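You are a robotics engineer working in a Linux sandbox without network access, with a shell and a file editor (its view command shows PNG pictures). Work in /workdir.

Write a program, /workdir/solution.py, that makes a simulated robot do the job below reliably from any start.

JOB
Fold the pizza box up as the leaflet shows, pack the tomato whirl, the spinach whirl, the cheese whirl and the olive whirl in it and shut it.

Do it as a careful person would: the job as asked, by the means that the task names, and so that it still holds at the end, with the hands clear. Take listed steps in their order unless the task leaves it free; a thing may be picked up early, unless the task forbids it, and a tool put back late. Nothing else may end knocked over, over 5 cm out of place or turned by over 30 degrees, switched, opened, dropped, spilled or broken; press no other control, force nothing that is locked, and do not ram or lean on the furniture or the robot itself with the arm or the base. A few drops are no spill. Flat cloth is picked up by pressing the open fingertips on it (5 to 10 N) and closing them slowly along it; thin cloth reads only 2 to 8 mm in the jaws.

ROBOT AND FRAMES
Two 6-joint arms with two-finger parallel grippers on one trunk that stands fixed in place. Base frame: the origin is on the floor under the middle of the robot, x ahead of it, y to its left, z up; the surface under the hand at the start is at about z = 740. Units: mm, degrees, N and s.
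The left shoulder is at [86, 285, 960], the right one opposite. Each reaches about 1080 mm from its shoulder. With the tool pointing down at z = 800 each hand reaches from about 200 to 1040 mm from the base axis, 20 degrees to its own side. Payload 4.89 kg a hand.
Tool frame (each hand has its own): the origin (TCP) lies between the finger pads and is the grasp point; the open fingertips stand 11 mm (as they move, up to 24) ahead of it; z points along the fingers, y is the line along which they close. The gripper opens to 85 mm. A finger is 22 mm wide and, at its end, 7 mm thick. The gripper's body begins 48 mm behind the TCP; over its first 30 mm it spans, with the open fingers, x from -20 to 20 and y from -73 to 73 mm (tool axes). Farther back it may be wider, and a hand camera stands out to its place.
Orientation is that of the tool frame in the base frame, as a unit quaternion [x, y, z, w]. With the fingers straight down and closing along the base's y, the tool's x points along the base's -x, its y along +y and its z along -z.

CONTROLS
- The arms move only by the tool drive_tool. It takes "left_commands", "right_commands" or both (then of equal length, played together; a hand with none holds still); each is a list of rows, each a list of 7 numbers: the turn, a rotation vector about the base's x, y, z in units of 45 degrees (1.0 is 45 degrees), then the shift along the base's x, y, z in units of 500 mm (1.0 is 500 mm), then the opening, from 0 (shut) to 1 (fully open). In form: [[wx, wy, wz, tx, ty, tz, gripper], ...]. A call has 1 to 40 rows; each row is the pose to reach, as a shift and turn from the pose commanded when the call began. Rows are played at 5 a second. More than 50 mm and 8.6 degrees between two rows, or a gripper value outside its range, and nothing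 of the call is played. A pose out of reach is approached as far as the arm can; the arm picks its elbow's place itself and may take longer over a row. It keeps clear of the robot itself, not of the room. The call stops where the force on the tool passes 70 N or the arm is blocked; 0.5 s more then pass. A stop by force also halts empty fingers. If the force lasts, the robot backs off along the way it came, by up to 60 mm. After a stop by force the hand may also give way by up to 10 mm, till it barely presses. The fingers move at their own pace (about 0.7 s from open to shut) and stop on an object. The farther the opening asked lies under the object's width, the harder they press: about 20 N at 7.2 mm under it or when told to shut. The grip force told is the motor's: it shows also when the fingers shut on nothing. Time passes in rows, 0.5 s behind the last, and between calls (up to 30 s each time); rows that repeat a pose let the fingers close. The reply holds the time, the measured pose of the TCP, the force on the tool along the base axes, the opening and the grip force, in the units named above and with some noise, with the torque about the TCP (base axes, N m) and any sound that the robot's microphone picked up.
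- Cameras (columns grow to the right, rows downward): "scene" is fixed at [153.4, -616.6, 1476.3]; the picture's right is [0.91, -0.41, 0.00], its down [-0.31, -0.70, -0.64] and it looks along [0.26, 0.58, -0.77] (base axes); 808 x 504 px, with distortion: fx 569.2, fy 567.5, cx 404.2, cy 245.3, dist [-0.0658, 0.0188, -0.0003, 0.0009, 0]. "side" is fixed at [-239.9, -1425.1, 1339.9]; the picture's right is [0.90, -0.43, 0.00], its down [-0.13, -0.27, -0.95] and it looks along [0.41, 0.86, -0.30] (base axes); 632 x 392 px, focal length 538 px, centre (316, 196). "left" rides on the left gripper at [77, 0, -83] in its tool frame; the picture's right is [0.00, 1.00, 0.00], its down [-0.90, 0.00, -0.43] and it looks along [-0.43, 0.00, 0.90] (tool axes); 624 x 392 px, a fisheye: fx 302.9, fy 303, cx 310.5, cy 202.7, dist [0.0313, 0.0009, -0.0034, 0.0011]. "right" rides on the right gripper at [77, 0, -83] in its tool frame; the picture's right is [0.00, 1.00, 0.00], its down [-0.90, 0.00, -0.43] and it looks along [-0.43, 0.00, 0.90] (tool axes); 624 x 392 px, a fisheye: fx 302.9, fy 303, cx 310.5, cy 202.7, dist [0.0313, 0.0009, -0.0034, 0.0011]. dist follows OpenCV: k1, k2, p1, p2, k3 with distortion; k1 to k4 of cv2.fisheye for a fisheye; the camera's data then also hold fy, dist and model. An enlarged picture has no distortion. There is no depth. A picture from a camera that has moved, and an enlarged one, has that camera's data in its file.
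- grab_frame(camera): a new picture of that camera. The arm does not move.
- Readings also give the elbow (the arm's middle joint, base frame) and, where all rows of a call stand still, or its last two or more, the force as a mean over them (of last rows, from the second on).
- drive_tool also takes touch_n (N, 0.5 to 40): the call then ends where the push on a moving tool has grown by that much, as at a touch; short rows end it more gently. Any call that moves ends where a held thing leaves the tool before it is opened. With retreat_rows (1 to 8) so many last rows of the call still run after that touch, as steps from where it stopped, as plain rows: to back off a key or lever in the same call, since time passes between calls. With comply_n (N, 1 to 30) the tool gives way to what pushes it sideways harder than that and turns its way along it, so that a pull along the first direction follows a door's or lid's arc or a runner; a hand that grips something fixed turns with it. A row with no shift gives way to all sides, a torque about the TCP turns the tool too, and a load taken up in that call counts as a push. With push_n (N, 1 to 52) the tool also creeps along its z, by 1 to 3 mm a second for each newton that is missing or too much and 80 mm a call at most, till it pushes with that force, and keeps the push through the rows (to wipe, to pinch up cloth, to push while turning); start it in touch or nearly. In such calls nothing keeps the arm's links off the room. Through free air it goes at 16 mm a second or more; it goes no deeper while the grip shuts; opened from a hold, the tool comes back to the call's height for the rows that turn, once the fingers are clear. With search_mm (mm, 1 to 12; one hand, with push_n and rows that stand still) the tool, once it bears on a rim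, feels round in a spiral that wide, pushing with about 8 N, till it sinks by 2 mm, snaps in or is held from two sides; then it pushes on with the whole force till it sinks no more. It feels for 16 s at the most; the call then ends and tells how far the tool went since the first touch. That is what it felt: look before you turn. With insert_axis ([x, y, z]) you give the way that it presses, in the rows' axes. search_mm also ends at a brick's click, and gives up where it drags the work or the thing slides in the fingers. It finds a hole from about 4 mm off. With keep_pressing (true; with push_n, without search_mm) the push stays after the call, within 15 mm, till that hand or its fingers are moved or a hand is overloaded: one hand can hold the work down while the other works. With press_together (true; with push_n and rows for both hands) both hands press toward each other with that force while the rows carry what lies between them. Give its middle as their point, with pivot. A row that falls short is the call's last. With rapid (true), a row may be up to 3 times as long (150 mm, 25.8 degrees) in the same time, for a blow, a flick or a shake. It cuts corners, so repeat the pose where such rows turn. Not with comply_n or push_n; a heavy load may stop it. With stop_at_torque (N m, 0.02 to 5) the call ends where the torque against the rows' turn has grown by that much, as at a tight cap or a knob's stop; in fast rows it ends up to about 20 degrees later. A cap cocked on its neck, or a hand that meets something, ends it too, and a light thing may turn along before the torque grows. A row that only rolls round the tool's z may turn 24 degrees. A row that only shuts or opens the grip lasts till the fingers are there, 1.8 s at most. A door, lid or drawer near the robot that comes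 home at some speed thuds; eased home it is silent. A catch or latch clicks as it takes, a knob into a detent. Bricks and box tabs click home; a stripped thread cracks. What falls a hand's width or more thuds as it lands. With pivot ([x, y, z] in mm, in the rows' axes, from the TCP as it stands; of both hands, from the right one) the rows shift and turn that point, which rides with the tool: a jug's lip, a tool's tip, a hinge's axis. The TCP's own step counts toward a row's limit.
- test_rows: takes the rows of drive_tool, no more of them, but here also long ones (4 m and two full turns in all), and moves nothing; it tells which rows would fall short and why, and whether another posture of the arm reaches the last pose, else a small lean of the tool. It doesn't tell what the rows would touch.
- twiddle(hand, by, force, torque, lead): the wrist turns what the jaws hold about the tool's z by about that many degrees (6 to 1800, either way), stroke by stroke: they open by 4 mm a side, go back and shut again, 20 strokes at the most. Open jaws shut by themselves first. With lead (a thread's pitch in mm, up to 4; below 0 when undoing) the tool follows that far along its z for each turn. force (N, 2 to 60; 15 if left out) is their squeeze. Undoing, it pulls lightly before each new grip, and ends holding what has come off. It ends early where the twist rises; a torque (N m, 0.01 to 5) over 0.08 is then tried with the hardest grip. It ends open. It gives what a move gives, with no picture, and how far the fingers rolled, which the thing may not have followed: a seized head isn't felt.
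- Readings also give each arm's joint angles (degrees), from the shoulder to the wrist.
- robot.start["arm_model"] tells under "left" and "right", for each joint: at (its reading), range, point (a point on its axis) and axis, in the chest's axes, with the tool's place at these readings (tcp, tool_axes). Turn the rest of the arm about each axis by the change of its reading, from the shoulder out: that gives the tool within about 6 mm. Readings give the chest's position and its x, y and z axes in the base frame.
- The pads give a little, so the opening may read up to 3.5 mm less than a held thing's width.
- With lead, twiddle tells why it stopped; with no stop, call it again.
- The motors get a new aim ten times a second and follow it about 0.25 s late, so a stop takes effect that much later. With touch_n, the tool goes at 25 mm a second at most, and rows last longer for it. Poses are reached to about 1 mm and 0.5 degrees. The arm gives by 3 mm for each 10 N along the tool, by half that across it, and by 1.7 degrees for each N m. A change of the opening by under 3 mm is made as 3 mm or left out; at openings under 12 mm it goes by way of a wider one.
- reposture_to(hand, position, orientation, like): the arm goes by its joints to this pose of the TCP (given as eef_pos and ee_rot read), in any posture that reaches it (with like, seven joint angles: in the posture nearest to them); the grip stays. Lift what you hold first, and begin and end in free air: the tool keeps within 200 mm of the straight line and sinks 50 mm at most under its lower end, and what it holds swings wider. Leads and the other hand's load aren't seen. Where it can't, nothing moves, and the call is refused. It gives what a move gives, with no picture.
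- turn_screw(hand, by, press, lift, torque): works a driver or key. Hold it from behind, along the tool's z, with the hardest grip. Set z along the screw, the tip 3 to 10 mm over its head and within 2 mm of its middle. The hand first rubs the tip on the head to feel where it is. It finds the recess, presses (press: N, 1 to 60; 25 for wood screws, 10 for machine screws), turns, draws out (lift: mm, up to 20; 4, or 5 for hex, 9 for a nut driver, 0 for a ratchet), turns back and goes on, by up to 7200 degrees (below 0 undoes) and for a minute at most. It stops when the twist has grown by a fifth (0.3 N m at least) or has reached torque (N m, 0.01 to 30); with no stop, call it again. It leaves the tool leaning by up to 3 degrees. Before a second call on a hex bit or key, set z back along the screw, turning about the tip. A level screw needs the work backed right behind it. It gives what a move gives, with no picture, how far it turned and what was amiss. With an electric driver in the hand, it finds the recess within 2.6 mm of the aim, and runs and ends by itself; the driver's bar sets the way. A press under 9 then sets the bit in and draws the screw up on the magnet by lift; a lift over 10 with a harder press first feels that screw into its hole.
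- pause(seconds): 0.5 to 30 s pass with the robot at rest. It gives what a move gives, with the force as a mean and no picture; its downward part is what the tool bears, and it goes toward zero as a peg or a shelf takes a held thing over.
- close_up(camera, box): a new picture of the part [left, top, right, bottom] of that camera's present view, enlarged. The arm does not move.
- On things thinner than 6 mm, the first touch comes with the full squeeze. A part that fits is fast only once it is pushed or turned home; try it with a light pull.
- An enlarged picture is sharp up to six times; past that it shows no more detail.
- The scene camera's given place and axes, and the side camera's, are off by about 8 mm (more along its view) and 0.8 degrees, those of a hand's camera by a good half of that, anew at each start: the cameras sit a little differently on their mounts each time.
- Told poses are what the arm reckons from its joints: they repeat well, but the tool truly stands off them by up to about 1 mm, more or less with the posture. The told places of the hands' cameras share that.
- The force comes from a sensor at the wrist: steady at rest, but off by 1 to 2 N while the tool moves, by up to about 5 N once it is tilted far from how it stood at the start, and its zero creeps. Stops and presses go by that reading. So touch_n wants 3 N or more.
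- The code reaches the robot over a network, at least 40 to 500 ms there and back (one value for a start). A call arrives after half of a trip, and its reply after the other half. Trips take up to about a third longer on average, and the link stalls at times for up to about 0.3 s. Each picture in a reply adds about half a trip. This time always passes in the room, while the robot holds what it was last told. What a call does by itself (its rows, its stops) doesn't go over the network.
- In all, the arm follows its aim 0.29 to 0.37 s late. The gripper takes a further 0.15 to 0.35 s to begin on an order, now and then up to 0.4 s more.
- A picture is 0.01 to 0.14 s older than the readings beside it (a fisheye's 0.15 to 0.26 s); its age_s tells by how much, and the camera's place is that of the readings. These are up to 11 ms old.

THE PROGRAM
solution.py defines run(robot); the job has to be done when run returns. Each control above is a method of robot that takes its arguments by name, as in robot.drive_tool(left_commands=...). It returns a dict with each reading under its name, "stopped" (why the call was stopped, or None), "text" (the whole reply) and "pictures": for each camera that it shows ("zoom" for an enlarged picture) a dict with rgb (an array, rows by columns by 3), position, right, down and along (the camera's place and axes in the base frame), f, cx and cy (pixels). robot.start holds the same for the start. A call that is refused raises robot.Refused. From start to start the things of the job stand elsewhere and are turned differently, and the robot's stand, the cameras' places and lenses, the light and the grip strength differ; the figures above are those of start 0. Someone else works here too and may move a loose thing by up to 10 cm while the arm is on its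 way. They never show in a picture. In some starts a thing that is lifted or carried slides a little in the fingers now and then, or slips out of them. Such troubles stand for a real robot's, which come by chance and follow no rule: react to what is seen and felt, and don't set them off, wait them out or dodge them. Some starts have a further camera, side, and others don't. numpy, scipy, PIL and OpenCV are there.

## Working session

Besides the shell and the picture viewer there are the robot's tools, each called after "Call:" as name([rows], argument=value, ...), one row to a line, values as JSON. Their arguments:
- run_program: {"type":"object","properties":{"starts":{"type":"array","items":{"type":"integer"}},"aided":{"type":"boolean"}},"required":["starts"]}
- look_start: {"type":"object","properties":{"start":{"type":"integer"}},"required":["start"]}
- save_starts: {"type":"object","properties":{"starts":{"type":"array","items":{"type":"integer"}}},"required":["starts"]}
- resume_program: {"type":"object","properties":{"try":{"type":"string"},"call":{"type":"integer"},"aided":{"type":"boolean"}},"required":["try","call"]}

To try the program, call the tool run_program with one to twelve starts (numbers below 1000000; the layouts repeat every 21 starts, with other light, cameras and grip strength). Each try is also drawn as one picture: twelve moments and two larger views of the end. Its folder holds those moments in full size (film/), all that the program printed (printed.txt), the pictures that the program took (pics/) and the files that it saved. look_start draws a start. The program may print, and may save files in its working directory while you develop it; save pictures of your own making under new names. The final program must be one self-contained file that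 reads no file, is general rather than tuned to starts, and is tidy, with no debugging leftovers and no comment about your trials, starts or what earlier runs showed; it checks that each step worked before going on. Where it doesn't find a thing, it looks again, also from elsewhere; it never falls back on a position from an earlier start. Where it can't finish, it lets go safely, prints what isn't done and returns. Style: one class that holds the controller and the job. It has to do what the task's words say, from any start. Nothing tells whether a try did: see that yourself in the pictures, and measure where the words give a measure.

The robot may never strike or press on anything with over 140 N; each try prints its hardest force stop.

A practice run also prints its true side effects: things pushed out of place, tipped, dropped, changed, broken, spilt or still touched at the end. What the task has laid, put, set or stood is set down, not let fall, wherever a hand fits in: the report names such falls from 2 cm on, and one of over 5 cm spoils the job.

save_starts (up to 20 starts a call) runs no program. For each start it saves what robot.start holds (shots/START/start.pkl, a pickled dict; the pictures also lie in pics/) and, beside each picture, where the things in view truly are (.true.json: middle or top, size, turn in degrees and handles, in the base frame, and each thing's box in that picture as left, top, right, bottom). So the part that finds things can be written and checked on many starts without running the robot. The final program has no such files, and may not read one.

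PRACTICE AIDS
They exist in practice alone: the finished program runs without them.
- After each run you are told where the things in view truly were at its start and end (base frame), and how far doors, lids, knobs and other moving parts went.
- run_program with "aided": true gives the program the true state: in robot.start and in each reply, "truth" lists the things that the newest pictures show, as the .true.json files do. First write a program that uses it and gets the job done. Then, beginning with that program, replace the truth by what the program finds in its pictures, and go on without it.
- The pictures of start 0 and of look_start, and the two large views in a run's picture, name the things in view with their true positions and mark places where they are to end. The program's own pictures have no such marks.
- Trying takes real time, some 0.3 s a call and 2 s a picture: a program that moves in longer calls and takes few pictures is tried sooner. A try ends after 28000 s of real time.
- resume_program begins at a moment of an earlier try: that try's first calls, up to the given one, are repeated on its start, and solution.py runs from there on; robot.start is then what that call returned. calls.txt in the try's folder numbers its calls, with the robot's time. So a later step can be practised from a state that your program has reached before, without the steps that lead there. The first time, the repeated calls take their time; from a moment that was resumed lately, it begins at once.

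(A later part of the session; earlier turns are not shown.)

```bash
cd /workdir; cat src/f_job.py src/z_dev.py dev/k6.py
```

```text
    # ---------------------------------------------------------------- looking about

    def measure(self, views, changed=()):
        """Fits the box's place and its bent panels to the pictures, and says whether they show it so."""
        for name in changed:
            self.search(views, **{name: [self.state[name], *range(0, 110, 8)]})
        leeway = {'x': 4, 'y': 4, 'yaw': 2, **{name: 10 if name in changed else 3 for name in PANELS if self.state[name] or name in changed}}
        return self.fit(views, leeway)[0]['all'] > .7

    def locate(self, changed=()):
        """Looks at the box from where the hands are; if it is not where it was, looks for it."""
        before, views = dict(self.state), self.look()
        if self.measure(views, changed):
            return
        self.state = before
        for attempt in range(3):
            self.find_box(views, (120, 120, 30), 40)
            if self.measure(views, changed):
                return
            self.travel(**{hand: self.box_lookout(hand, above=150 + 30 * attempt, swivel=40 * (attempt - 1)) for hand in HANDS})
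            views = self.look()
        raise Trouble('the box is not to be seen as it should be')

    def survey(self):
        """Finds the blank, learns how the hand cameras sit on their mounts, and finds the table's edge."""
        first = [self.make_view(camera, data) for camera, data in self.robot.start['pictures'].items() if camera != 'side']
        for swivels in ((-60, 60, 0), (-40, 70, 15), (-70, 40, -15)):
            self.state.update(x=650., y=-100., yaw=0.)
            self.find_box(first, (300, 420, 60), 60)
            views = []
            for swivel, above in zip(swivels, (170, 130, 90)):
                self.travel(**{hand: self.box_lookout(hand, above=above, swivel=END[hand] * swivel) for hand in HANDS})
                views += self.look()
            self.find_box(views, (20, 20, 6), 20)
            mounts = {(hand, i): 5 if i < 3 else .7 for hand in HANDS for i in range(6)}
            support, _ = self.fit(views, {'x': 15, 'y': 15, 'yaw': 5, **mounts})
            self.table_edge = self.find_table_edge(views)
            if support['all'] > .85 and self.table_edge:
                return
            first = views[-2:] + self.look(['scene'])
        raise Trouble('the blank or the table is not to be seen')

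    def seek_whirls(self, names):
        """Looks where the whirls were last seen and then about the table, till the named ones are found."""
        axes, origin = self.box_frame()
        places = [self.whirls[name] for name in names if name in self.whirls][:1]
        places += [origin + axes @ vec(x, y, 0) for x, y in ((0, 340), (-100, 420), (80, 420), (0, 200), (0, 0), (-60, -350))]
        missing = set(names)
        for place in places:
            hand = min(HANDS, key=lambda hand: length(ARM_BASE[hand] - place) - 60 * END[hand])
            self.travel(**{hand: self.lookout(hand, place, 150)})
            found = self.find_whirls(*self.look([hand]))
            self.whirls.update(found)
            missing -= set(found)
            if not missing:
                return
        raise Trouble(f'not to be seen: {", ".join(sorted(missing))} whirl')

    # ---------------------------------------------------------------- making room

    def best_place(self, steps):
        """The place for the blank from which all steps are best reached, clear of the whirls and the back of the table."""
        heading, distance = self.table_edge
        inward, along, _ = turn(Z, heading).T
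        start = self.place()
        grid = np.array(list(product(np.arange(80, 126, 15), np.arange(-150, 151, 15), np.arange(-24, 25, 4))))
        centres = (distance + grid[:, :1]) * inward + (start[:2] @ along[:2] + grid[:, 1:2]) * along
        places = np.column_stack([centres[:, :2], heading + grid[:, 2]])
        cost = (120 - grid[:, 0]) / 10 + np.abs(grid[:, 1]) / 50 + np.abs(grid[:, 2]) / 4

        def outline(places, points):
            return self.placed({'box': (points, np.eye(3), 0)}, places)['box'][0]

        cost += 5 * shortfall(distance + 265 - (outline(places, self.rim[::3]) @ inward).max(1), 10)
        cost += 5 * shortfall(outline(places, vec(-30, -170, 0)[None])[:, 0] @ inward - distance, 30)
        whirls = np.array(list(self.whirls.values()))
        for t, wanted in ((.3, 60), (.6, 70), (1, 95)):
            gap = self.gap(outline(start + t * (places - start), self.rim[::3]), np.zeros(1), whirls, 0)
            cost += 10 * shortfall(gap, wanted)
        total = cost
        for count, thorough in ((500, False), (30, True)):
            keep = np.argsort(total)[:count]
            places, cost, total, angles = places[keep], cost[keep], cost[keep], dict(FLAT)
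            for step in steps:
                total = total + np.min([rating for _, rating in self.ratings(step, angles, places, 3, thorough)], 0)
                angles.update(step.leaves)
        return places[total.argmin()]

    def drag_to(self, goal):
        """Slides the flat blank to its working place."""
        step = Step('drag', self.plan_drag, dict(left_swing=(0, 30, 60), right_swing=(0, 30)))
        for _ in range(3):
            if (np.abs(goal - self.place()) < (10, 10, 2.5)).all():
                return
            path = np.linspace(self.place(), goal, 7)
            down = step.planner(self.state, **self.choose(step, path)).moves[0]
            self.travel(**{hand: self.in_base(getattr(down, hand)[0]) for hand in HANDS})
            self.locate()
            path = np.linspace(self.place(), goal, 7)
            self.play(down)
            self.go(Move(*([self.in_base(ways[-1]._replace(step=12), place) for place in path] for ways in down[:2])))
            self.state.update(zip(PLACE, goal))
            self.travel(**{hand: self.box_lookout(hand) for hand in HANDS})
            self.locate()

    # ---------------------------------------------------------------- the job

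    def take_hold(self, plan):
        """Puts the holding hand down on the box, and looks again, since it may have been moved meanwhile."""
        holder, worker = plan.holder, OTHER[plan.holder]
        for _ in range(3):
            self.travel(**{holder: self.in_base(raised(plan.hold, 100)), worker: self.box_lookout(worker, plan.hold)})
            self.locate()
            before = self.place()
            self.play(Move(**{holder: [raised(plan.hold, 100), raised(plan.hold, 12), plan.hold]}))
            self.holder, self.hold = holder, plan.hold
            self.locate()
            if self.holder and length(self.place() - before) < 8:
                return
        raise Trouble('the box does not keep still')

    def back_off(self):
        """Lifts the hands that are not holding the box straight up, slowly at first."""
        self.go(Move(**{hand: [raised(self.stands[hand], 15, 8), raised(self.stands[hand], 70, 25)]
                        for hand in HANDS if hand != self.holder}))

    def work(self, step):
        """Does a step, looks at the result, and does it again if need be."""
        for _ in range(3):
            choices = self.choose(step)
            plan = step.planner(self.state, **choices)
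            if plan.holder and not (plan.holder == self.holder and np.allclose(plan.hold.point, self.hold.point)
                                    and np.allclose(plan.hold.axes, self.hold.axes)):
                self.take_hold(plan)
                plan = step.planner(self.state, **choices)
            self.travel(**{hand: self.in_base(getattr(plan.moves[0], hand)[0]) for hand in HANDS if getattr(plan.moves[0], hand)})
            try:
                self.play(*plan.moves)
            except Trouble as trouble:
                print(f'{step.name}: {trouble}')
                self.back_off()
            self.state.update(step.leaves)
            self.travel(**{hand: self.box_lookout(hand, self.hold) for hand in HANDS if hand != self.holder})
            self.locate(step.leaves)
            if all(low <= self.state[name] <= high for name, (low, high) in step.limits.items()):
                return
        raise Trouble(f'{step.name}: it does not stay as it should')

    def park(self, *hands):
        self.travel(**{hand: Way(PARKED[hand], tool(180)) for hand in hands})

    def pack(self, name):
        """Picks a whirl up and sets it down in its corner of the box."""
        for _ in range(4):
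            self.seek_whirls([name])
            axes, origin = self.box_frame()
            source = (self.whirls[name] - origin) @ axes
            others = np.array([(place - origin) @ axes for other, place in self.whirls.items() if other != name])
            azimuths = np.arange(90, 271, 15)
            fingers = source + 45 * np.array([[turn(Z, azimuth) @ (side * Y) for side in (1, -1)] for azimuth in azimuths])
            free = np.minimum(self.gap(fingers, np.zeros(1), others, 0), 62) - np.abs(azimuths - 180) / 30
            step = Step(name, partial(self.plan_whirl, source, SPOTS[name]),
                        dict(hand=HANDS, azimuth=azimuths[np.argsort(-free)[:4]], lean=(0, 10, 20), turned=(45, -45)))
            choices = self.choose(step)
            hand = choices['hand']
            moves = step.planner(self.state, **choices).moves
            self.travel(**{hand: self.in_base(getattr(moves[0], hand)[0]), OTHER[hand]: Way(PARKED[OTHER[hand]], tool(180))})
            for move in moves:
                try:
                    self.play(move)
                except Trouble as trouble:
                    print(f'{name} whirl: {trouble}')
            self.travel(**{hand: self.lookout(hand, origin, 150)})
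            found = self.find_whirls(*self.look([hand]), height=13)
            self.whirls.update(found)
            if name in found and self.inside(found[name]):
                return
        raise Trouble(f'the {name} whirl is not in the box')

    def do_job(self):
        folding, closing = self.folding_steps(), self.closing_steps()
        self.survey()
        self.seek_whirls(SPIRALS)
        self.drag_to(self.best_place(folding + closing))
        for step in folding:
            self.work(step)
        for name in SPIRALS:
            self.pack(name)
        self.travel(**{hand: self.box_lookout(hand) for hand in HANDS})
        self.locate()
        for step in closing:
            self.work(step)
        self.park(*HANDS)


def run(robot):
    PizzaBoxPacker(robot).do_job()


np.set_printoptions(precision=1, suppress=True, linewidth=250)
TRUE_NAMES = {n: 'pizza box ' + n.replace('far', 'left').replace('near', 'right').replace('wing', 'lid wing').replace('flap', 'lid flap') for n in PANELS}
SHORT = {n: ''.join(w[0] for w in n.split()) if ' ' in n else n[:3] for n in PANELS}
PIV = {'front wall': (0, 86.5), 'back wall': (0, -86.5), 'left side': (81.5, 0), 'right side': (-81.5, 0), 'pizza box': (0, 0)}


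class Dev(PizzaBoxPacker):
    truth, verbose, calls, only = [], True, 0, None

    def call(self, control, **arguments):
        reply = super().call(control, **arguments)
        self.calls += 1
        if reply.get('truth'): self.truth = reply['truth']
        if control == 'grab_frame': self.seen_truth.update({t['name']: t for t in reply.get('truth') or []})
        odd = [l for l in reply['text'].split('\n') if l and not l.startswith(('left_', 'right_', 'time_s', 'chest', 'stops so')) and 'joints allow' not in l]
        if odd and control == 'drive_tool': print('   >>', ' '.join(odd)[:260])
        return reply

    def true_state(self, things):
        now = {t['name']: t for t in things}
        state = {n: now[k]['now'] for n, k in TRUE_NAMES.items() if k in now and 'now' in now[k]}
        now = {k.replace('pizza box ', ''): t for k, t in now.items()}
        a, b = [q for n, q in PIV.items() if n in now], [now[n].get('pivot', now[n]['centre'])[:2] for n in PIV if n in now]
        if len(a) >= 3:
            a, b = np.array(a, float), np.array(b, float); am, bm = a.mean(0), b.mean(0)
            H = (a - am).T @ (b - bm); yaw = np.degrees(np.arctan2(H[0, 1] - H[1, 0], H[0, 0] + H[1, 1]))
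            state['place'] = vec(*(bm - turn(Z, yaw)[:2, :2] @ am), yaw)
        return state

    def look(self, cameras=HANDS):
        self.seen_truth = {}
        views = super().look(cameras)
        self.pictures = getattr(self, 'pictures', []) + [(self.calls - len(views) + i + 1, v.camera) for i, v in enumerate(views)]
        self.save()
        return views

    def save(self):
        import pickle
        self.notes = getattr(self, 'notes', {})
        self.notes[self.calls] = dict(state=dict(self.state), truth=dict(self.seen_truth), reading={k: v for k, v in self.reading.items() if k.startswith(HANDS)},
                                      grey=dict(self.grey), whirls=dict(self.whirls), edge=self.table_edge, aimed=dict(self.aimed),
                                      stands={h: tuple(w) for h, w in self.stands.items()}, holder=self.holder, hold=self.hold and tuple(self.hold))
        pickle.dump(self.notes, open('notes.pkl', 'wb'))

    def fit(self, views, leeway):
        result = super().fit(views, leeway)
        true = self.true_state(self.seen_truth.values())
        print(' fit#%d %.2f' % (self.calls, result[0]['all']), self.place(), 'err', self.place() - true['place'] if 'place' in true else '',
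              ' '.join('%s=%.0f/%s' % (SHORT[n], self.state[n], '%.0f' % true[n] if n in true else '?') for n in PANELS
                       if abs(self.state[n]) > 1 or abs(true.get(n, 0)) > 1), 't%.0f' % self.reading['time_s'])
        self.save()
        return result

    def find_whirls(self, view, height=20):
        found = super().find_whirls(view, height)
        print(' whirls#%d' % self.calls, *('%s %s' % (n, (p - self.seen_truth[n + ' whirl']['centre'])[:2] if n + ' whirl' in self.seen_truth else p[:2]) for n, p in found.items()))
        return found

    playing = False

    def play(self, *moves):
        self.playing = True
        try:
            super().play(*moves)
        finally:
            self.playing = False

    def go(self, move):
        before = self.true_state(self.truth)
        try:
            super().go(move)
        finally:
            if self.verbose and self.playing:
                axes, origin = self.box_frame(); out = []; true = self.true_state(self.truth)
                for hand in HANDS:
                    if getattr(move, hand):
                        way = getattr(move, hand)[-1]; p, R = self.pose(hand)
                        out += [hand[0], (p + R @ way.at - way.point) @ axes, self.force(hand) @ axes]
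                        if way.grip or way.at[2] < 20: out += ['o%.1f g%.1f' % (self.reading[hand + '_opening'], self.reading[hand + '_grip_force'])]
                print('  #%d' % self.calls, *out, ' '.join('%s=%.0f' % (SHORT[n], true[n]) for n in PANELS if n in true and abs(true[n] - before.get(n, 0)) > 2),
                      self.place() - true['place'] if 'place' in true else '')

    def choose(self, step, places=None):
        choices = super().choose(step, places)
        print('STEP', step.name, '#%d' % self.calls, *('%s=%s' % kv for kv in choices.items()), 't%.0f' % self.reading['time_s'])
        return choices

    def best_place(self, steps):
        place = super().best_place(steps)
        print('edge', vec(*self.table_edge), 'place', place, 'mounts', *(vec(*(self.state[h, i] for i in range(6))) for h in HANDS))
        return place


def run(robot):
    Dev(robot).do_job()
def run(robot):
    job = Dev(robot)
    folding, closing = job.folding_steps(), job.closing_steps()
    job.survey(); job.seek_whirls(SPIRALS); job.drag_to(job.best_place(folding + closing))
    for step in folding:
        job.work(step)
```

```bash
cd /workdir; ls runs | tail -8; sed -n '/STEP front wall/,$p' runs/048_start7/printed.txt | cut -c1-260
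```

```text
046_start0
046_start15
046_start5
046_start7
047_start5
048_start0
048_start18
048_start7
STEP front wall #89 flank=near lean=0 swing=0 t234
 fit#92 0.96 [ 567.3 -301.7  -31.4] err [-1.3 -0.7 -0.3] fs=82/80 ffe=83/81 fbe=90/93 ns=82/81 nfe=83/84 nbe=88/96 t239
  #93 r [-1.3 -0.7 -0.2] [-3.2  2.3 50. ]  [-1.3 -0.7 -0.3]
 fit#95 0.76 [ 567.5 -301.6  -31.4] err [-1.1 -0.6 -0.3] fs=83/80 ffe=83/81 fbe=90/93 ns=81/81 nfe=83/84 nbe=88/96 t243
  #97 l [-0.3 -0.4 -0.2] [-0.1  0.7  6.9]  [-1.1 -0.6 -0.3]
  #98 l [ 0.5 -0.5 -0.2] [-12.1   0.9   0.1]  [-1.1 -0.2 -0.2]
  #99 l [-0.3 -1.2 -1.6] [-14.    2.4  -2.5] fw=91 wt=4 iw=3 ffe=91 nfe=91 [-1.1 -0.2  0.2]
  #100 l [-0.1 -0.8 -0.2] [-0.7 -0.4 -0.4] fw=44 wt=1 ffe=81 nfe=84 [-1.1 -0.2  0.2]
 fit#103 0.77 [ 566.2 -302.6  -32.1] err [-2.4 -1.2 -0.5] fw=45/44 wt=0/1 iw=0/1 fs=81/79 ffe=83/81 fbe=90/93 ns=81/80 nfe=83/84 nbe=88/96 t263
STEP inner wall #103 flank=near swing=0 t263
 fit#106 0.95 [ 566.6 -303.1  -31.8] err [-1.  -1.3 -0.2] fw=44/44 wt=0/1 iw=0/1 fs=82/79 ffe=83/81 fbe=90/93 ns=81/80 nfe=83/84 nbe=88/96 t268
  #107 r [-1.1 -0.3 -0.3] [-2.8  0.7 49.2]  [-0.9 -1.3 -0.3]
 fit#109 0.77 [ 566.6 -302.8  -31.8] err [-1.  -1.  -0.3] fw=44/? wt=0/1 iw=0/1 fs=80/79 ffe=83/81 fbe=90/93 ns=81/80 nfe=83/84 nbe=89/96 t272
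  #111 l [-0.3 -0.6 -0.3] [-1.7 -0.8  4.2] fw=86 wt=39 iw=56 ffe=94 nfe=90 [-1.  -1.  -0.2]
  #112 r [-0.1  0.  -1.2] [0.1 0.3 2. ] ffe=89 [-1.4 -1.  -0.3]
  #113 l [ 0.8 -0.4 -0.8] [0.7 1.6 3. ]  [-1.6 -1.  -0.4]
  #114 l [ 0.8 -0.6  0.7] [ 0.2  6.  10.8] r [-0.  -0.7  4.1] [-3.2 -9.  20.9] fw=90 wt=27 iw=92 [-1.6 -1.  -0.4]
  #115 l [1.9 5.7 1.7] [ 1.8 30.  18.8] r [ 1.6 -8.2 12.9] [ -5.9 -47.5  32.8] wt=39 iw=107 fs=85 ffe=89 ns=85 nfe=89 [-4.4 -3.  -0.5]
inner wall: the right hand does not feel what it should
 fit#119 0.97 [ 579.4 -286.1  -30. ] err [-0.9 -0.8 -0.2] fw=52/50 wt=9/21 iw=69/58 fs=82/82 ffe=83/82 fbe=91/? ns=83/82 nfe=83/84 nbe=89/96 t303
STEP inner wall #119 flank=near swing=0 t303
 fit#122 0.96 [ 579.2 -286.7  -30.1] err [-1.  -1.5 -0.3] fw=51/50 wt=10/21 iw=70/58 fs=84/82 ffe=83/82 fbe=91/92 ns=83/82 nfe=83/84 nbe=89/96 t308
  #123 r [-1.4 -0.7 -0.4] [-2.1  1.2 48.7]  [-1.1 -1.4 -0.2]
 fit#125 0.80 [ 579.6 -286.3  -30.2] err [-0.7 -1.  -0.2] fw=51/? wt=10/21 iw=70/58 fs=82/82 ffe=83/81 fbe=91/92 ns=82/82 nfe=83/84 nbe=89/96 t312
  #127 l [-0.6  0.7 -3.3] [-0.1 -0.5  0.7] ffe=81 [-1.  -1.1 -0.2]
  #128 r [ 0.1 -0.4 -1.7] [-0.6  0.5  1.3]  [-0.2 -0.9 -0.4]
  #129 l [-0.2 -1.9 -2.6] [ 1.2 -0.2  0.2] fw=30 iw=64 [-18.2  -3.5   4.2]
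  #130 l [-1.6 -3.4 -5.1] [-0.   0.2  2.6] r [-0.5  1.3 -3.9] [-0.6 -0.1  1.4] iw=68 [-18.4  -2.9   4.4]
  #131 l [ -2.3  -7.3 -10. ] [0.6 1.6 1.2] r [-0.2  5.7  1. ] [-1.4 -1.6  1.8] wt=25 iw=76 [-19.6  -2.1   4.6]
  #132 l [ -4.9  -5.6 -17.2] [-1.7  7.  10.3] r [-0.4  4.3 -2.4] [ 1.4 -7.2 -9.5] fw=38 iw=71 [-19.6  -2.1   4.6]
  #133 l [ -4.4  -0.2 -21.2] [-0.5 -0.9  0.7] r [ 0.5 -0.  -0.1] [-0.2  0.7  0.5] fw=32 iw=75 [-19.2  -2.5   4.6]
inner wall: the left hand does not feel what it should
 fit#137 0.96 [ 598.1 -284.6  -35.1] err [-1.2 -0.7 -0.2] fw=41/39 wt=12/22 iw=65/58 fs=55/? ffe=86/81 fbe=91/? ns=82/82 nfe=83/84 nbe=89/96 t346
STEP inner wall #137 flank=near swing=0 t346
 fit#140 0.94 [ 597.7 -284.6  -35.1] err [-1.5 -0.6 -0.1] fw=41/39 wt=13/22 iw=66/58 fs=79/82 ffe=86/81 fbe=91/92 ns=83/82 nfe=84/84 nbe=89/96 t350
  #141 r [-1.3 -0.5 -0.4] [-2.   0.3 49.4]  [-1.7 -0.6  0. ]
 fit#143 0.82 [ 598.2 -284.7  -35.3] err [-1.3 -0.7 -0.1] fw=40/? wt=13/22 iw=66/58 fs=81/82 ffe=86/81 fbe=91/92 ns=82/82 nfe=84/84 nbe=89/96 t354
  #145 l [-0.5  0.3 -3.5] [-0.4 -1.   0.4] fw=50 ffe=81 [-1.2 -0.7 -0.2]
  #146 r [ 0.4 -0.1 -1.6] [ 0.3 -0.1  0.8]  [-0.4 -0.5 -0.3]
  #147 l [-0.4 -2.  -2.4] [ 0.7 -0.6  0.4] fw=30 iw=64 [-18.8  -1.7   4.2]
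  #148 l [-1.2 -3.6 -5.1] [0.1 0.3 2.5] r [-1.1  1.2 -4.2] [-0.3  0.5  1.4] iw=68 [-19.2  -0.9   4.5]
  #149 l [ -2.3  -7.7 -10.3] [0.8 2.5 0.2] r [0.1 5.2 0.9] [-0.8 -3.2  0.9] wt=26 iw=76 [-20.2  -0.1   4.7]
  #150 l [ -4.   -5.4 -17.1] [-1.5  7.1 10. ] r [ 0.3  4.5 -2.3] [ 0.8 -7.7 -8.2] fw=39 iw=70 [-20.2  -0.1   4.7]
  #151 l [ -4.1  -0.5 -22. ] [ 0.3 -1.   1.1] r [-0.1 -0.4 -0.9] [-0.3  0.1  0.6] fw=32 iw=76 [-19.4  -0.5   4.5]
inner wall: the left hand does not feel what it should
 fit#155 0.97 [ 616.7 -285.   -40.1] err [-1.7 -0.7 -0.2] fw=42/39 wt=9/22 iw=68/58 fs=80/? ffe=86/81 fbe=92/? ns=82/81 nfe=84/84 nbe=89/95 t388
Traceback (most recent call last):
  File "solution.py", line 1147, in run
    job.work(step)
    ~~~~~~~~^^^^^^
  File "solution.py", line 994, in work
    raise Trouble(f'{step.name}: it does not stay as it should')
<run_path>.Trouble: inner wall: it does not stay as it should
```

```bash
cd /workdir; for s in 5 15 0 7; do echo "== 046 $s"; sed -n '/STEP inner wall/,/STEP back wall/p' runs/046_start$s/printed.txt | cut -c1-220 | head -24; done; sed -n '/def plan_roll/,/def plan_lid/p' snap/src_046/e_steps.py
```

```text
== 046 5
STEP inner wall #115 flank=far swing=0 t279
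 fit#118 0.96 [507.1  -3.4  -0.3] err [-0.1 -0.8 -0.4] fw=48/48 wt=0/1 iw=0/1 fs=80/77 ffe=84/81 fbe=89/90 ns=77/77 nfe=84/80 nbe=87/90 t283
  #119 r [-1.6 -0.3 -0. ] [-4.2 -0.6 50. ]  [-0.3 -1.  -0.6]
 fit#121 0.91 [507.1  -3.   -0.2] err [-0.3 -0.6 -0.6] fw=48/? wt=0/1 iw=0/1 fs=77/77 ffe=84/81 fbe=89/90 ns=77/77 nfe=84/80 nbe=87/90 t287
  #123 l [-0.5 -0.9  0.4] [-0.2 -0.8  5.5] fw=92 wt=58 iw=28 fs=84 ffe=104 ns=84 nfe=104 [-0.3 -0.6 -0.6]
  #124 r [-0.4  0.1 -0.1] [-0.3 -1.9  5. ] iw=31 [-0.5 -0.6 -0.6]
  #125 l [-0.2 -0.9 -1. ] [ 1.2 -3.4  0.6]  [-0.5 -0.6 -0.6]
  #126 l [ 0.4  0.4 -1.1] [ 1.1 16.1 12.4] r [ 0.1 -1.8  3.1] [  4.3 -25.5   7.4] wt=63 iw=112 fs=88 ffe=91 ns=88 nfe=91 [-0.5  0.6  0.1]
  #127 l [ 0.   0.1 -0.2] [ 0.4 19.4 36.1] r [0.1 0.3 2.4] [  4.6 -23.7   9.8] wt=75 iw=105 [1.9 2.  1.8]
   >> heard: click, click
  #128 l [-0.   0.3 -0.5] [-0.8 -1.2 33.5] r [-0.2  0.2 -0.3] [ 0.5 -0.5 -0.8] wt=80 iw=100 [2.1 2.  1.8]
  #129 l [ 0.2 -0.3 -0.2] [ 0.7  1.3 35.9] wt=88 iw=91 [2.1 2.2 1.8]
  #130 l [ 0.3 -0.4 -0.2] [-0.6 -1.   0.1] r [-1.  -0.  -0.5] [ 0.3 -0.7 -0.6]  [2.5 1.6 1.5]
 fit#133 0.98 [504.   -5.   -1.9] err [-0.6 -0.4 -0.2] fw=89/89 wt=91/89 iw=90/90 fs=89/? ffe=84/90 fbe=89/90 ns=91/89 nfe=84/90 nbe=87/90 t320
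STEP back wall #133 flank=near lean=0 swing=0 t320
== 046 15
STEP inner wall #100 flank=near swing=0 t282
 fit#103 0.95 [760.4 -79.6  -7.9] err [-0.  -0.2 -0. ] fw=48/47 wt=0/1 iw=0/1 fs=79/77 ffe=80/80 fbe=89/90 ns=77/77 nfe=83/81 nbe=87/90 t288
  #104 r [-1.4 -0.2 -0.4] [-2.4  1.5 47.8]  [-0.1 -0.2  0.1]
 fit#106 0.94 [759.6 -80.1  -7.9] err [-0.9 -0.8  0.1] fw=47/? wt=0/1 iw=0/1 fs=77/77 ffe=79/80 fbe=89/90 ns=77/77 nfe=83/81 nbe=87/90 t292
  #108 l [-0.6  0.9  2.3] [-2.   4.7  9.7] fw=93 wt=35 iw=50 fs=80 ffe=107 ns=80 nfe=107 [-1.  -0.5  0. ]
  #109 r [-0.2  0.7  0.7] [-1.8 -0.1  7.1] iw=54 [-1.4  0.9 -0. ]
  #110 l [-0.8 -0.5 -1.8] [0.  2.  0.4]  [-1.4  0.9 -0. ]
  #111 l [-1.   0.9 -1.9] [ 0.4 20.2 12.7] r [ 1.9 -1.2  4.4] [  0.4 -22.3   6.4] fw=90 wt=63 iw=113 fs=88 ffe=90 ns=88 nfe=90 [-4.   1.5 -0.3]
  #112 l [-1.4  0.5 -0.6] [ 0.  19.5 32.8] r [1.7 0.4 2.3] [  3.  -18.6   1.9] wt=78 iw=102 [-4.   1.5 -0.3]
   >> heard: click, click
  #113 l [-1.4  0.6 -0.6] [-0.2  3.7 32.7] r [ 0.5  0.7 -0.4] [-0.1  0.6 -0.3] iw=100 [-4.   1.5 -0.3]
  #114 l [-1.2  0.6 -0.2] [ 0.4  3.7 38. ] wt=88 iw=91 [-4.   1.5 -0.3]
  #115 l [-0.9  0.5 -0.3] [ 0.3 -0.2 -0.6] r [ 0.5  1.1 -0.7] [-0.4  1.  -0.6]  [-3.4  1.5 -0.5]
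 fit#118 0.94 [763.1 -81.4  -7.4] err [ 0.2  0.3 -0. ] fw=88/89 wt=91/89 iw=90/90 fs=84/? ffe=81/90 fbe=90/? ns=88/89 nfe=84/90 nbe=87/90 t332
STEP back wall #118 flank=near lean=0 swing=0 t332
== 046 0
STEP inner wall #119 flank=near swing=0 t262
 fit#122 0.95 [ 403.3 -155.9    3.9] err [-0.7 -0.3  0. ] fw=49/48 iw=0/1 fs=79/77 ffe=82/81 fbe=88/89 ns=77/77 nfe=84/81 nbe=87/89 t266
  #123 r [-1.4  0.1 -0.5] [-1.8  0.1 48.5]  [-0.8 -0.2  0. ]
 fit#125 0.92 [ 403.1 -156.1    3.9] err [-1.  -0.4  0. ] fw=48/? iw=0/1 fs=78/77 ffe=82/81 fbe=88/89 ns=77/77 nfe=84/81 nbe=87/89 t268
  #127 l [0.2 1.  4.1] [-0.4  8.4 15.9] fw=95 wt=37 iw=44 ffe=115 nfe=115 [-0.9 -0.3 -0.2]
  #128 r [-0.1 -0.2  1.3] [-1.8  0.   9.5] wt=39 iw=49 fs=81 ns=81 [-1.1  1.3  0. ]
  #129 l [-0.3 -0.8 -1.8] [-0.8  0.6  0.6]  [-1.1  1.3  0. ]
   >> stopped in row 11 (right hand): the force on the tool passed its limit at 74 N (the readings are from after the stop); the commanded pose is now the measured one
  #130 l [ 0.1 -0.9 -0.4] [-0.7  1.1  0.9] r [  3.6 -26.5  41.3] [ 0.8 -3.   7.9] wt=37 iw=59 [-4.9  3.5  0.7]
inner wall: stopped in row 11 (right hand): the force on the tool passed its limit at 74 N (the readings are from after the stop); the commanded pose is now the measured one
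 fit#134 0.33 [ 406.4 -165.7    0.9] err [-0.7 44.1 -0.3] fw=93/53 wt=-9/22 iw=43/30 fs=84/? ffe=82/81 fbe=88/89 ns=80/80 nfe=84/82 nbe=87/89 t293
 fit#134 0.97 [ 406.3 -209.6    1. ] err [-0.8  0.2 -0.1] fw=56/53 wt=4/22 iw=46/30 fs=82/? ffe=82/81 fbe=88/89 ns=81/80 nfe=84/82 nbe=87/89 t293
STEP inner wall #134 flank=near swing=0 t293
 fit#137 0.95 [ 406.1 -210.2    1. ] err [-0.9 -0.4 -0.2] fw=56/53 wt=4/22 iw=46/30 fs=82/81 ffe=82/81 fbe=88/89 ns=81/80 nfe=84/82 nbe=87/89 t303
  #138 r [-2.3  0.8 -0.3] [-2.1  2.3 56.1]  [-0.7  0.  -0.2]
 fit#140 0.88 [ 405.7 -210.3    1. ] err [-1.1 -0.1 -0.2] fw=55/53 wt=4/? iw=46/30 fs=81/81 ffe=82/81 fbe=88/89 ns=81/80 nfe=84/81 nbe=87/89 t306
  #142 l [0.1 0.7 2.5] [ 0.7  6.7 11.6] fw=94 wt=31 iw=53 ffe=111 nfe=113 [-1.3  0.1 -0.2]
  #143 r [-1.2  0.7  0.3] [-1.5  2.  11.7] wt=33 iw=56 [-1.1  2.1 -0.2]
  #144 l [-1.2 -0.9 -0.5] [-0.5  1.1  0.7] wt=36 [-1.3  2.3 -0.2]
   >> stopped in row 10 (right hand): the force on the tool passed its limit at 75 N (the readings are from after the stop); the commanded pose is now the measured one
  #145 l [-1.  -1.4  0.2] [-1.1  0.2  1.1] r [  2.8 -26.9  39.8] [ 0.7 -3.1  6.8] iw=64 ffe=109 ns=84 nfe=104 [-4.7  5.1  0.7]
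inner wall: stopped in row 10 (right hand): the force on the tool passed its limit at 75 N (the readings are from after the stop); the commanded pose is now the measured one
 fit#149 0.36 [ 407.9 -221.    -2.3] err [ 1.3 37.3  0. ] fw=94/54 wt=-11/22 iw=41/34 fs=82/? ffe=82/81 fbe=88/89 ns=80/80 nfe=84/82 nbe=87/89 t328
 fit#149 0.97 [ 405.7 -258.    -2.2] err [-0.9  0.3  0.2] fw=56/54 wt=3/22 iw=50/34 fs=82/? ffe=82/81 fbe=88/89 ns=81/80 nfe=84/82 nbe=87/89 t328
== 046 7
STEP inner wall #104 flank=near swing=0 t269
 fit#107 0.96 [ 576.3 -292.2  -32. ] err [-1.1 -1.2 -0.3] fw=50/49 wt=0/1 iw=0/1 fs=80/78 ffe=83/81 fbe=88/89 ns=78/78 nfe=84/82 nbe=88/90 t274
  #108 r [-1.3 -0.7 -0.5] [-3.4  1.1 51. ]  [-0.8 -1.1 -0.3]
 fit#110 0.78 [ 576.3 -292.   -32. ] err [-0.8 -0.9 -0.3] fw=50/? wt=0/1 iw=0/1 fs=78/78 ffe=82/81 fbe=88/89 ns=78/78 nfe=84/82 nbe=88/90 t278
  #112 l [-0.1  0.9  1.1] [-1.5  3.   6.9] fw=93 wt=39 iw=47 fs=80 ffe=106 ns=80 nfe=106 [-1.1 -1.  -0.4]
  #113 r [-0.4  0.2  0.7] [-0.8  1.4  7.9] iw=52 [-1.1  0.  -0.4]
  #114 l [ 0.6 -1.1 -2.7] [1.5 0.4 0.9]  [-1.1  0.  -0.4]
  #115 l [1.  0.4 0.2] [-0.3 18.  18.7] r [ 0.2 -2.1  1.6] [ -3.  -22.    4.2] wt=60 iw=112 fs=87 ffe=91 ns=87 nfe=91 [-2.3 -0.4 -0.4]
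  #116 l [ 1.2 -0.7  0.1] [-2.  16.6 38.2] r [-0.3  1.8  1.2] [ -3.  -15.9   1.8] wt=74 iw=107 [-2.5  1.  -1. ]
   >> heard: click, click
  #117 l [ 1.3 -0.  -0.3] [-0.2 -0.6 36.8] r [ 0.7  0.1 -0. ] [-0.6  0.7  0.9] wt=80 iw=99 [-2.5  1.  -1. ]
  #118 l [ 1.  -0.6 -0.7] [ 1.5 -0.3 40.2] wt=89 iw=90 [-2.5  1.  -1. ]
  #119 l [ 0.1  0.2 -1.1] [ 0.1 -1.  -0.3] r [ 0.4  0.2 -1. ] [0.3 1.4 0. ]  [-1.5  0.2 -1.1]
 fit#122 0.98 [ 576.8 -292.9  -31. ] err [-0.9 -0.6 -0.1] fw=87/89 wt=93/90 iw=90/90 fs=88/? ffe=85/90 fbe=88/? ns=89/89 nfe=86/90 nbe=88/90 t315
STEP back wall #122 flank=near lean=0 swing=0 t315
    def plan_roll(self, angles, flank, swing):
        """Bends the inner wall over the ears, then pinches it against the front wall till its tabs are in the slots."""
        side = FLANKS[flank]
        over, inside = tool(90, 11 * side), tool(-90, -13 * side, -22)
        toe = leading(over, -Y - Z)

        def bend(y, z, force=0 * Z, step=40, at=toe):
            return Way(vec(43 * side, y, z), over, at, force=force, step=step)

        def tuck(angle, force):
            point, turned = on_panel('inner wall', vec(-43 * side, 174.4, 0), {'front wall': 90, 'wall top': 90, 'inner wall': angle})
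            return Way(point, inside, TOE, force=-force * turned @ Z, step=6)

        def back_up(y, z, force=0 * Z, tilt=35, step=40):
            return Way(vec(-43 * side, y, z), tool(90, 0, tilt), force=force, step=step)

        def inner(y, z, force=0 * Z, step=40):
            return Way(vec(-43 * side, y, z), inside, TOE, force=force, step=step)

        if angles['wall top'] + angles['inner wall'] < 35:
            bending = [bend(175, 120), bend(175, 55), *(bend(88 + 103 * cos(a), 103 * sin(a) - 10) for a in range(45, 91, 9)),
                       bend(76, 95, 3 * Y, 8), bend(58, 95, 3 * (Y + Z), 8), bend(46, 95, 3 * Y + 5 * Z, 6),
                       *(bend(91.5 - 54.5 * sin(a), 49.2 + 54.5 * cos(a) + 1.5 * sin(a), 4 / sin(a) * Z, 6, toe + 9 * X)
                         for a in range(35, 86, 10))]
        else:
            bending = [bend(155, 120), bend(155, 45), bend(110, 52, 3 * Y, 10), bend(85, 58, 3 * Y, 8), bend(32, 55, 4 * Z, 8)]
        hold = self.hold_at('right', 0, -62, swing)
        pinch = [(angle, np.interp(angle, (0, 40, 70, 90), (6, 12, 14, 17))) for angle in range(0, 91, 10)]
        return Plan('right', hold, [
            Move(left=bending),
            Move(right=[raised(hold, 68), inner(0, 90), inner(54, 80), inner(54, 61, 4 * Z, 6)]),
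            Move(left=[bend(40, 72, at=TIP), bend(100, 78, at=TIP), back_up(100, 72), back_up(92, 58),
                       back_up(88.5, 54, 2 * Y + 3 * Z, step=4)]),
            Move(left=[back_up(88, np.interp(a, (0, 40, 70), (54, 53, 50)), vec(0, f * sin(a), 4 + .7 * f * sin(a))) for a, f in pinch],
                 right=[tuck(a, f) for a, f in pinch]),
            Move(left=[back_up(88, 50.5, vec(0, 16, force), tilt, 2) for tilt, force in ((22, 26), (12, 34))], right=[tuck(90, 19)]),
            Move(left=[back_up(88, 50.5, 32 * Z, 12)], right=[tuck(90, 0), inner(50, 20, step=10), inner(20, 40)]),
            Move(left=[back_up(88, 51, 36 * Z, 0)]),
            Move(left=[back_up(88, 70, tilt=0), back_up(120, 150, tilt=0)], right=[inner(20, 60), inner(-60, 150)])])

    def plan_lid_up(self, angles, flank, swing):
```

```bash
cd /workdir; sed -n '1,/STEP front wall/p' runs/048_start7/printed.txt | cut -c1-200; cat runs/048_start18/printed.txt | cut -c1-250 | head -30; ls runs/048_start7
```

```text
 fit#9 0.99 [ 702.3 -394.7  -25.5] err [-0.6 -0.3 -0.4]  t23
 whirls#11 olive [ 0.7 -2.6] cheese [ 3.2 -7.1] spinach [-1.8 -2.6]
 whirls#13 olive [-0.4 -2.9]
 whirls#15 olive [-0.5 -2.7] cheese [ 0.5 -8.7] spinach [-1.5 -2.7] tomato [ 4.  -8.7]
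edge [-45.  531.2] place [ 564.8 -299.6  -33. ] mounts [-1.8 -3.  -3.6  0.   0.5 -0. ] [ 0.6 -3.1  1.7 -0.3  0.   0.3]
STEP drag #15 left_swing=60 right_swing=0 t36
 fit#18 0.93 [ 702.4 -394.   -25.5] err [-0.6  0.3 -0.4]  t46
  #19 l [-0.9 -0.1 -0.3] [-0.1 -0.6 13.5] r [-0.7  0.3 -0.6] [-2.4  0.9 13.6]  [-0.6  0.3 -0.4]
 fit#23 0.98 [ 584.7 -311.9  -28.8] err [-0.7  0.1 -0.1]  t59
STEP drag #23 left_swing=0 right_swing=0 t59
 fit#26 0.92 [ 584.9 -311.1  -28.6] err [-0.4  0.9  0.2]  t63
  #27 l [-1.2 -0.6 -0.5] [-0.9 -1.7 12.7] r [-1.2  0.1 -0.4] [-1.5  1.5 12.2]  [-0.4  0.9  0.2]
 fit#31 0.98 [ 569.1 -302.3  -31.5] err [-0.8 -0.3 -0.3]  t73
STEP far side #31 hand=right lean=0 swing=0 t73
 fit#34 0.97 [ 569.2 -301.9  -31.5] err [-0.6  0.1 -0.2]  t78
  #35 l [-2.  -0.5 -0.1] [-3.6 -1.7 50.7]  [-0.6  0.1 -0.2]
 fit#37 0.94 [ 569.1 -302.2  -31.5] err [-0.7 -0.2 -0.2]  t82
  #39 r [-0.3 -0.7 -0.2] [-2.4 -0.7  5.7]  [-0.7 -0.2 -0.2]
  #40 r [-1.  -0.9  0.3] [15.9 -1.5 -0.3]  [-0.7 -0.2 -0.2]
  #42 r [ 1.1 -0.4  0.6] [5.3 0.7 3.5] fs=138 ffe=-8 fbe=-8 [-0.7 -0.4 -0.1]
  #43 r [-0.2 -0.8 -0.3] [-0.5  0.5 -0.3] fs=81 ffe=-1 fbe=-1 [-0.7 -0.4 -0.1]
 fit#46 0.92 [ 569.3 -302.5  -31.6] err [-0.5 -0.7 -0.3] fs=84/81 t113
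STEP near side #46 hand=right lean=0 swing=0 t113
  #48 r [ 0.  -0.8 -0.3] [-1.  -2.4  7.3]  [-0.7 -0.7 -0.2]
  #49 r [ 2.3 -0.   0.3] [-15.6   0.6  -0.3]  [-0.9 -0.7 -0.3]
  #51 r [ 0.2 -0.3  0.5] [-5.3  1.8  5. ] ns=139 nfe=-10 nbe=-10 [-0.9 -0.5 -0.4]
  #52 r [ 0.2 -0.7 -0.9] [-1.   0.5 -0.7] ns=82 nfe=-1 nbe=-1 [-1.1 -0.5 -0.6]
 fit#55 0.90 [ 569.4 -302.6  -31.4] err [-1.  -0.6 -0.3] fs=82/81 ns=82/82 t142
STEP far back ear #55 lean=0 swing=0 t142
  #58 r [0.2 0.2 0.6] [-1.3  0.2  2.2] fs=92 fbe=158 [-1.2 -0.6 -0.3]
  #59 r [ 0.9 -0.4 -0.1] [-0.5 -0.2 -0.6] fs=81 fbe=93 [-1.2 -0.6 -0.3]
 fit#62 0.91 [ 569.4 -302.6  -31.4] err [-1.2 -0.6 -0.3] fs=82/81 fbe=89/93 ns=83/82 t162
STEP near back ear #62 lean=0 swing=0 t162
  #65 r [0.5 0.1 0.3] [ 1.1 -1.3  2.5] ns=94 nbe=163 [-1.4 -0.6 -0.1]
  #66 r [ 0.5 -0.6 -0.7] [-0.3  0.5 -0.2] ns=82 nbe=96 [-1.4 -0.6 -0.1]
 fit#69 0.91 [ 569.5 -302.6  -31.3] err [-1.2 -0.6 -0.1] fs=82/81 fbe=89/93 ns=83/82 nbe=88/96 t182
STEP far front ear #69 lean=20 swing=0 t182
 fit#72 0.97 [ 568.7 -301.6  -31.3] err [-0.9 -0.6 -0.3] fs=84/81 fbe=89/93 ns=82/82 nbe=88/96 t188
  #73 r [-1.1 -0.4 -0.4] [-1.9  0.7 49.2]  [-0.9 -0.6 -0.3]
 fit#75 0.80 [ 569.  -301.9  -31.3] err [-0.6 -0.9 -0.2] fs=81/81 fbe=89/93 ns=82/82 nbe=88/96 t192
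  #78 l [ 0.1 -0.5  0. ] [-0.5  0.2 -0.1] ffe=139 [-0.6 -0.9 -0.2]
  #79 l [-0.6 -0.4 -0.6] [ 0.3 -0.4 -0.6] ffe=81 [-0.6 -0.9 -0.2]
 fit#82 0.80 [ 569.1 -302.   -31.3] err [-0.5 -1.  -0.2] fs=80/80 ffe=82/81 fbe=89/93 ns=82/82 nbe=88/96 t214
STEP near front ear #82 lean=0 swing=0 t214
  #85 l [ 0.2 -0.2  0.2] [0.3 0.4 2. ] ns=90 nfe=144 [-0.7 -1.  -0.3]
  #86 l [ 0.3 -0.2 -0.6] [ 0.1 -0.4  0.1] ns=81 nfe=84 [-0.7 -1.  -0.3]
 fit#89 0.79 [ 569.  -302.   -31.3] err [-0.8 -1.  -0.3] fs=79/80 ffe=82/81 fbe=90/93 ns=81/81 nfe=82/84 nbe=88/96 t234
STEP front wall #89 flank=near lean=0 swing=0 t234
 fit#9 0.99 [809.5  62.4 -13.6] err [0.2 0.7 0.1]  t20
 whirls#11 cheese [ 1.5 -1.6] olive [ 0.5 -0.6] tomato [ 3.  -3.6]
   >> the left forearm leant on something, up to 22 N stopped in row 5 (left hand): the arm was blocked; the commanded pose is now the measured one
Traceback (most recent call last):
  File "solution.py", line 1145, in run
    job.survey(); job.seek_whirls(SPIRALS); job.drag_to(job.best_place(folding + closing))
                  ~~~~~~~~~~~~~~~^^^^^^^^^
  File "solution.py", line 898, in seek_whirls
    self.travel(**{hand: self.lookout(hand, place, 150)})
    ~~~~~~~~~~~^^^^^^^^^^^^^^^^^^^^^^^^^^^^^^^^^^^^^^^^^^
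  File "solution.py", line 378, in travel
    self.go(move)
    ~~~~~~~^^^^^^
  File "solution.py", line 1117, in go
    super().go(move)
    ~~~~~~~~~~^^^^^^
  File "solution.py", line 268, in go
    raise Trouble(reply['stopped'] or f'the {short[0]} arm fell short')
<run_path>.Trouble: stopped in row 5 (left hand): the arm was blocked; the commanded pose is now the measured one
calls.txt
film
film.png
notes.pkl
pics
printed.txt
solution.py
```

View /workdir/runs/048_start18/film.png

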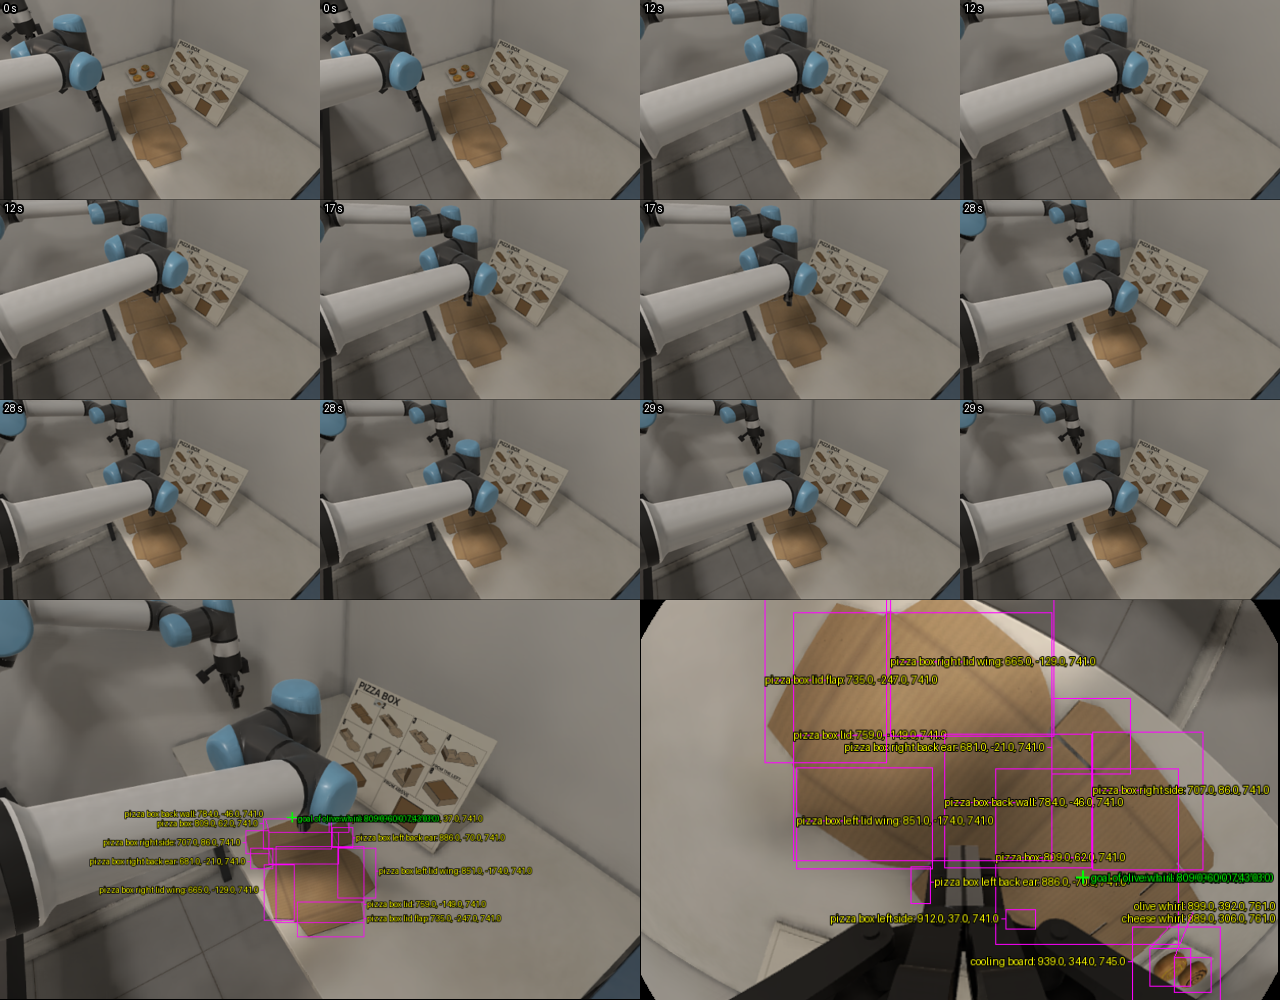

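```bash
cd /workdir; cat runs/048_start18/calls.txt | cut -c1-250 | tail -5; cat dev/offl.py; cat dev/mont.py; ls shots; ls shots/18 shots/18/pics; python3 dev/mont.py 4 400 $(for s in 0 1 2 3 4 5 6 7 8 9 10 11 12 13 14 15 16 17 18 19 20; do ls shots/$s/pics/*scene.png; done)
```

```text
8 20.2 s grab_frame
9 20.3 s grab_frame
10 27.5 s drive_tool
11 27.6 s grab_frame
12 29.3 s drive_tool
import json,glob,sys,pickle,time,os
from PIL import Image
src=''.join(open(f).read() for f in sorted(glob.glob('/workdir/src/[a-y]_*.py')))
exec(compile(src,'src','exec'))
np.set_printoptions(precision=1,suppress=True,linewidth=200)
class Fake:
    def __init__(s,start): s.start=start
def shot(s):
    st=pickle.load(open(f'/workdir/shots/{s}/start.pkl','rb')); return PizzaBoxPacker(Fake(st)),st
def truth(s):
    T={}
    for f in glob.glob(f'/workdir/shots/{s}/pics/*.true.json'):
        for t in json.load(open(f))['things']: T[t['name']]=t
    return T
def overlay(j,v,scale=1):
    im=cv2.resize(v.data['rgb'],None,fx=scale,fy=scale,interpolation=cv2.INTER_CUBIC).astype(np.float32)
    im=np.clip(im*(200/np.percentile(im,95)),0,255); s=cv2.resize(v.seen,None,fx=scale,fy=scale); im[...,2]+=60*(1-s); im=np.clip(im,0,255).astype(np.uint8)
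    P=j.rim_points(j.state); u=j.project(v,P)
    for p in u[1]: cv2.circle(im,tuple(np.round(((p+.5)*scale-.5)).astype(int)),0,(255,255,255),-1)
    face,idx,n,t,ok=j.find_edges(v,P,4); q=u[face,idx]; m=t-dot(q,n)
    for p,o,mm in zip(q,ok,m): cv2.circle(im,tuple(np.round(((p+.5)*scale-.5)).astype(int)),1,(0,255,0) if o and abs(mm)<2.5 else (255,0,0),-1)
    return im
def grid(ims,cols,out='/workdir/m.png'):
    h=max(i.shape[0] for i in ims); w=max(i.shape[1] for i in ims); W=np.zeros((h*((len(ims)+cols-1)//cols),w*cols,3),np.uint8)
    for k,i in enumerate(ims): W[k//cols*h:k//cols*h+i.shape[0],k%cols*w:k%cols*w+i.shape[1]]=i
    Image.fromarray(W).save(out)
def load(f):
    c=json.load(open(f[:-4]+'.json')); c['rgb']=np.array(Image.open(f).convert('RGB'))
    for k in ('position','right','down','along'): c[k]=np.array(c[k])
    return c
def at_pic(j,cam,c):
    "sets the reading of that hand from its camera's place"
    ax=np.array([c['right'],c['down'],c['along']]).T; M=np.array([[0,1,0],[-.903,0,-.43],[-.43,0,.903]]).T
    R=ax@M.T; p=c['position']-R@[77,0,-83]
    j.reading=dict(j.reading); j.reading[cam+'_eef_pos']=p; j.reading[cam+'_ee_rot']=Rotation.from_matrix(R).as_quat()
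import sys,glob
from PIL import Image, ImageDraw
def mont(fs,out,cols=2,w=800):
    ims=[Image.open(f).convert('RGB') for f in fs]
    h=max(int(im.size[1]*w/im.size[0]) for im in ims)
    rows=(len(ims)+cols-1)//cols
    W=Image.new('RGB',(cols*w,rows*h))
    for i,(im,f) in enumerate(zip(ims,fs)):
        im=im.resize((w,int(im.size[1]*w/im.size[0])),Image.LANCZOS)
        ImageDraw.Draw(im).text((3,3),f.split('/')[-1],fill=(255,255,0))
        W.paste(im,((i%cols)*w,(i//cols)*h))
    W.save(out)
if __name__=='__main__':
    cols,w=int(sys.argv[1]),int(sys.argv[2]); mont(sys.argv[3:],'/workdir/m.png',cols,w)
0
1
10
11
12
13
14
15
16
17
18
19
2
20
26
3
4
47
5
6
68
7
8
89
9
shots/18:
pics
start.pkl

shots/18/pics:
000_left.json
000_left.png
000_left.true.json
000_right.json
000_right.png
000_right.true.json
000_scene.json
000_scene.png
000_scene.true.json
000_side.json
000_side.png
000_side.true.json
```

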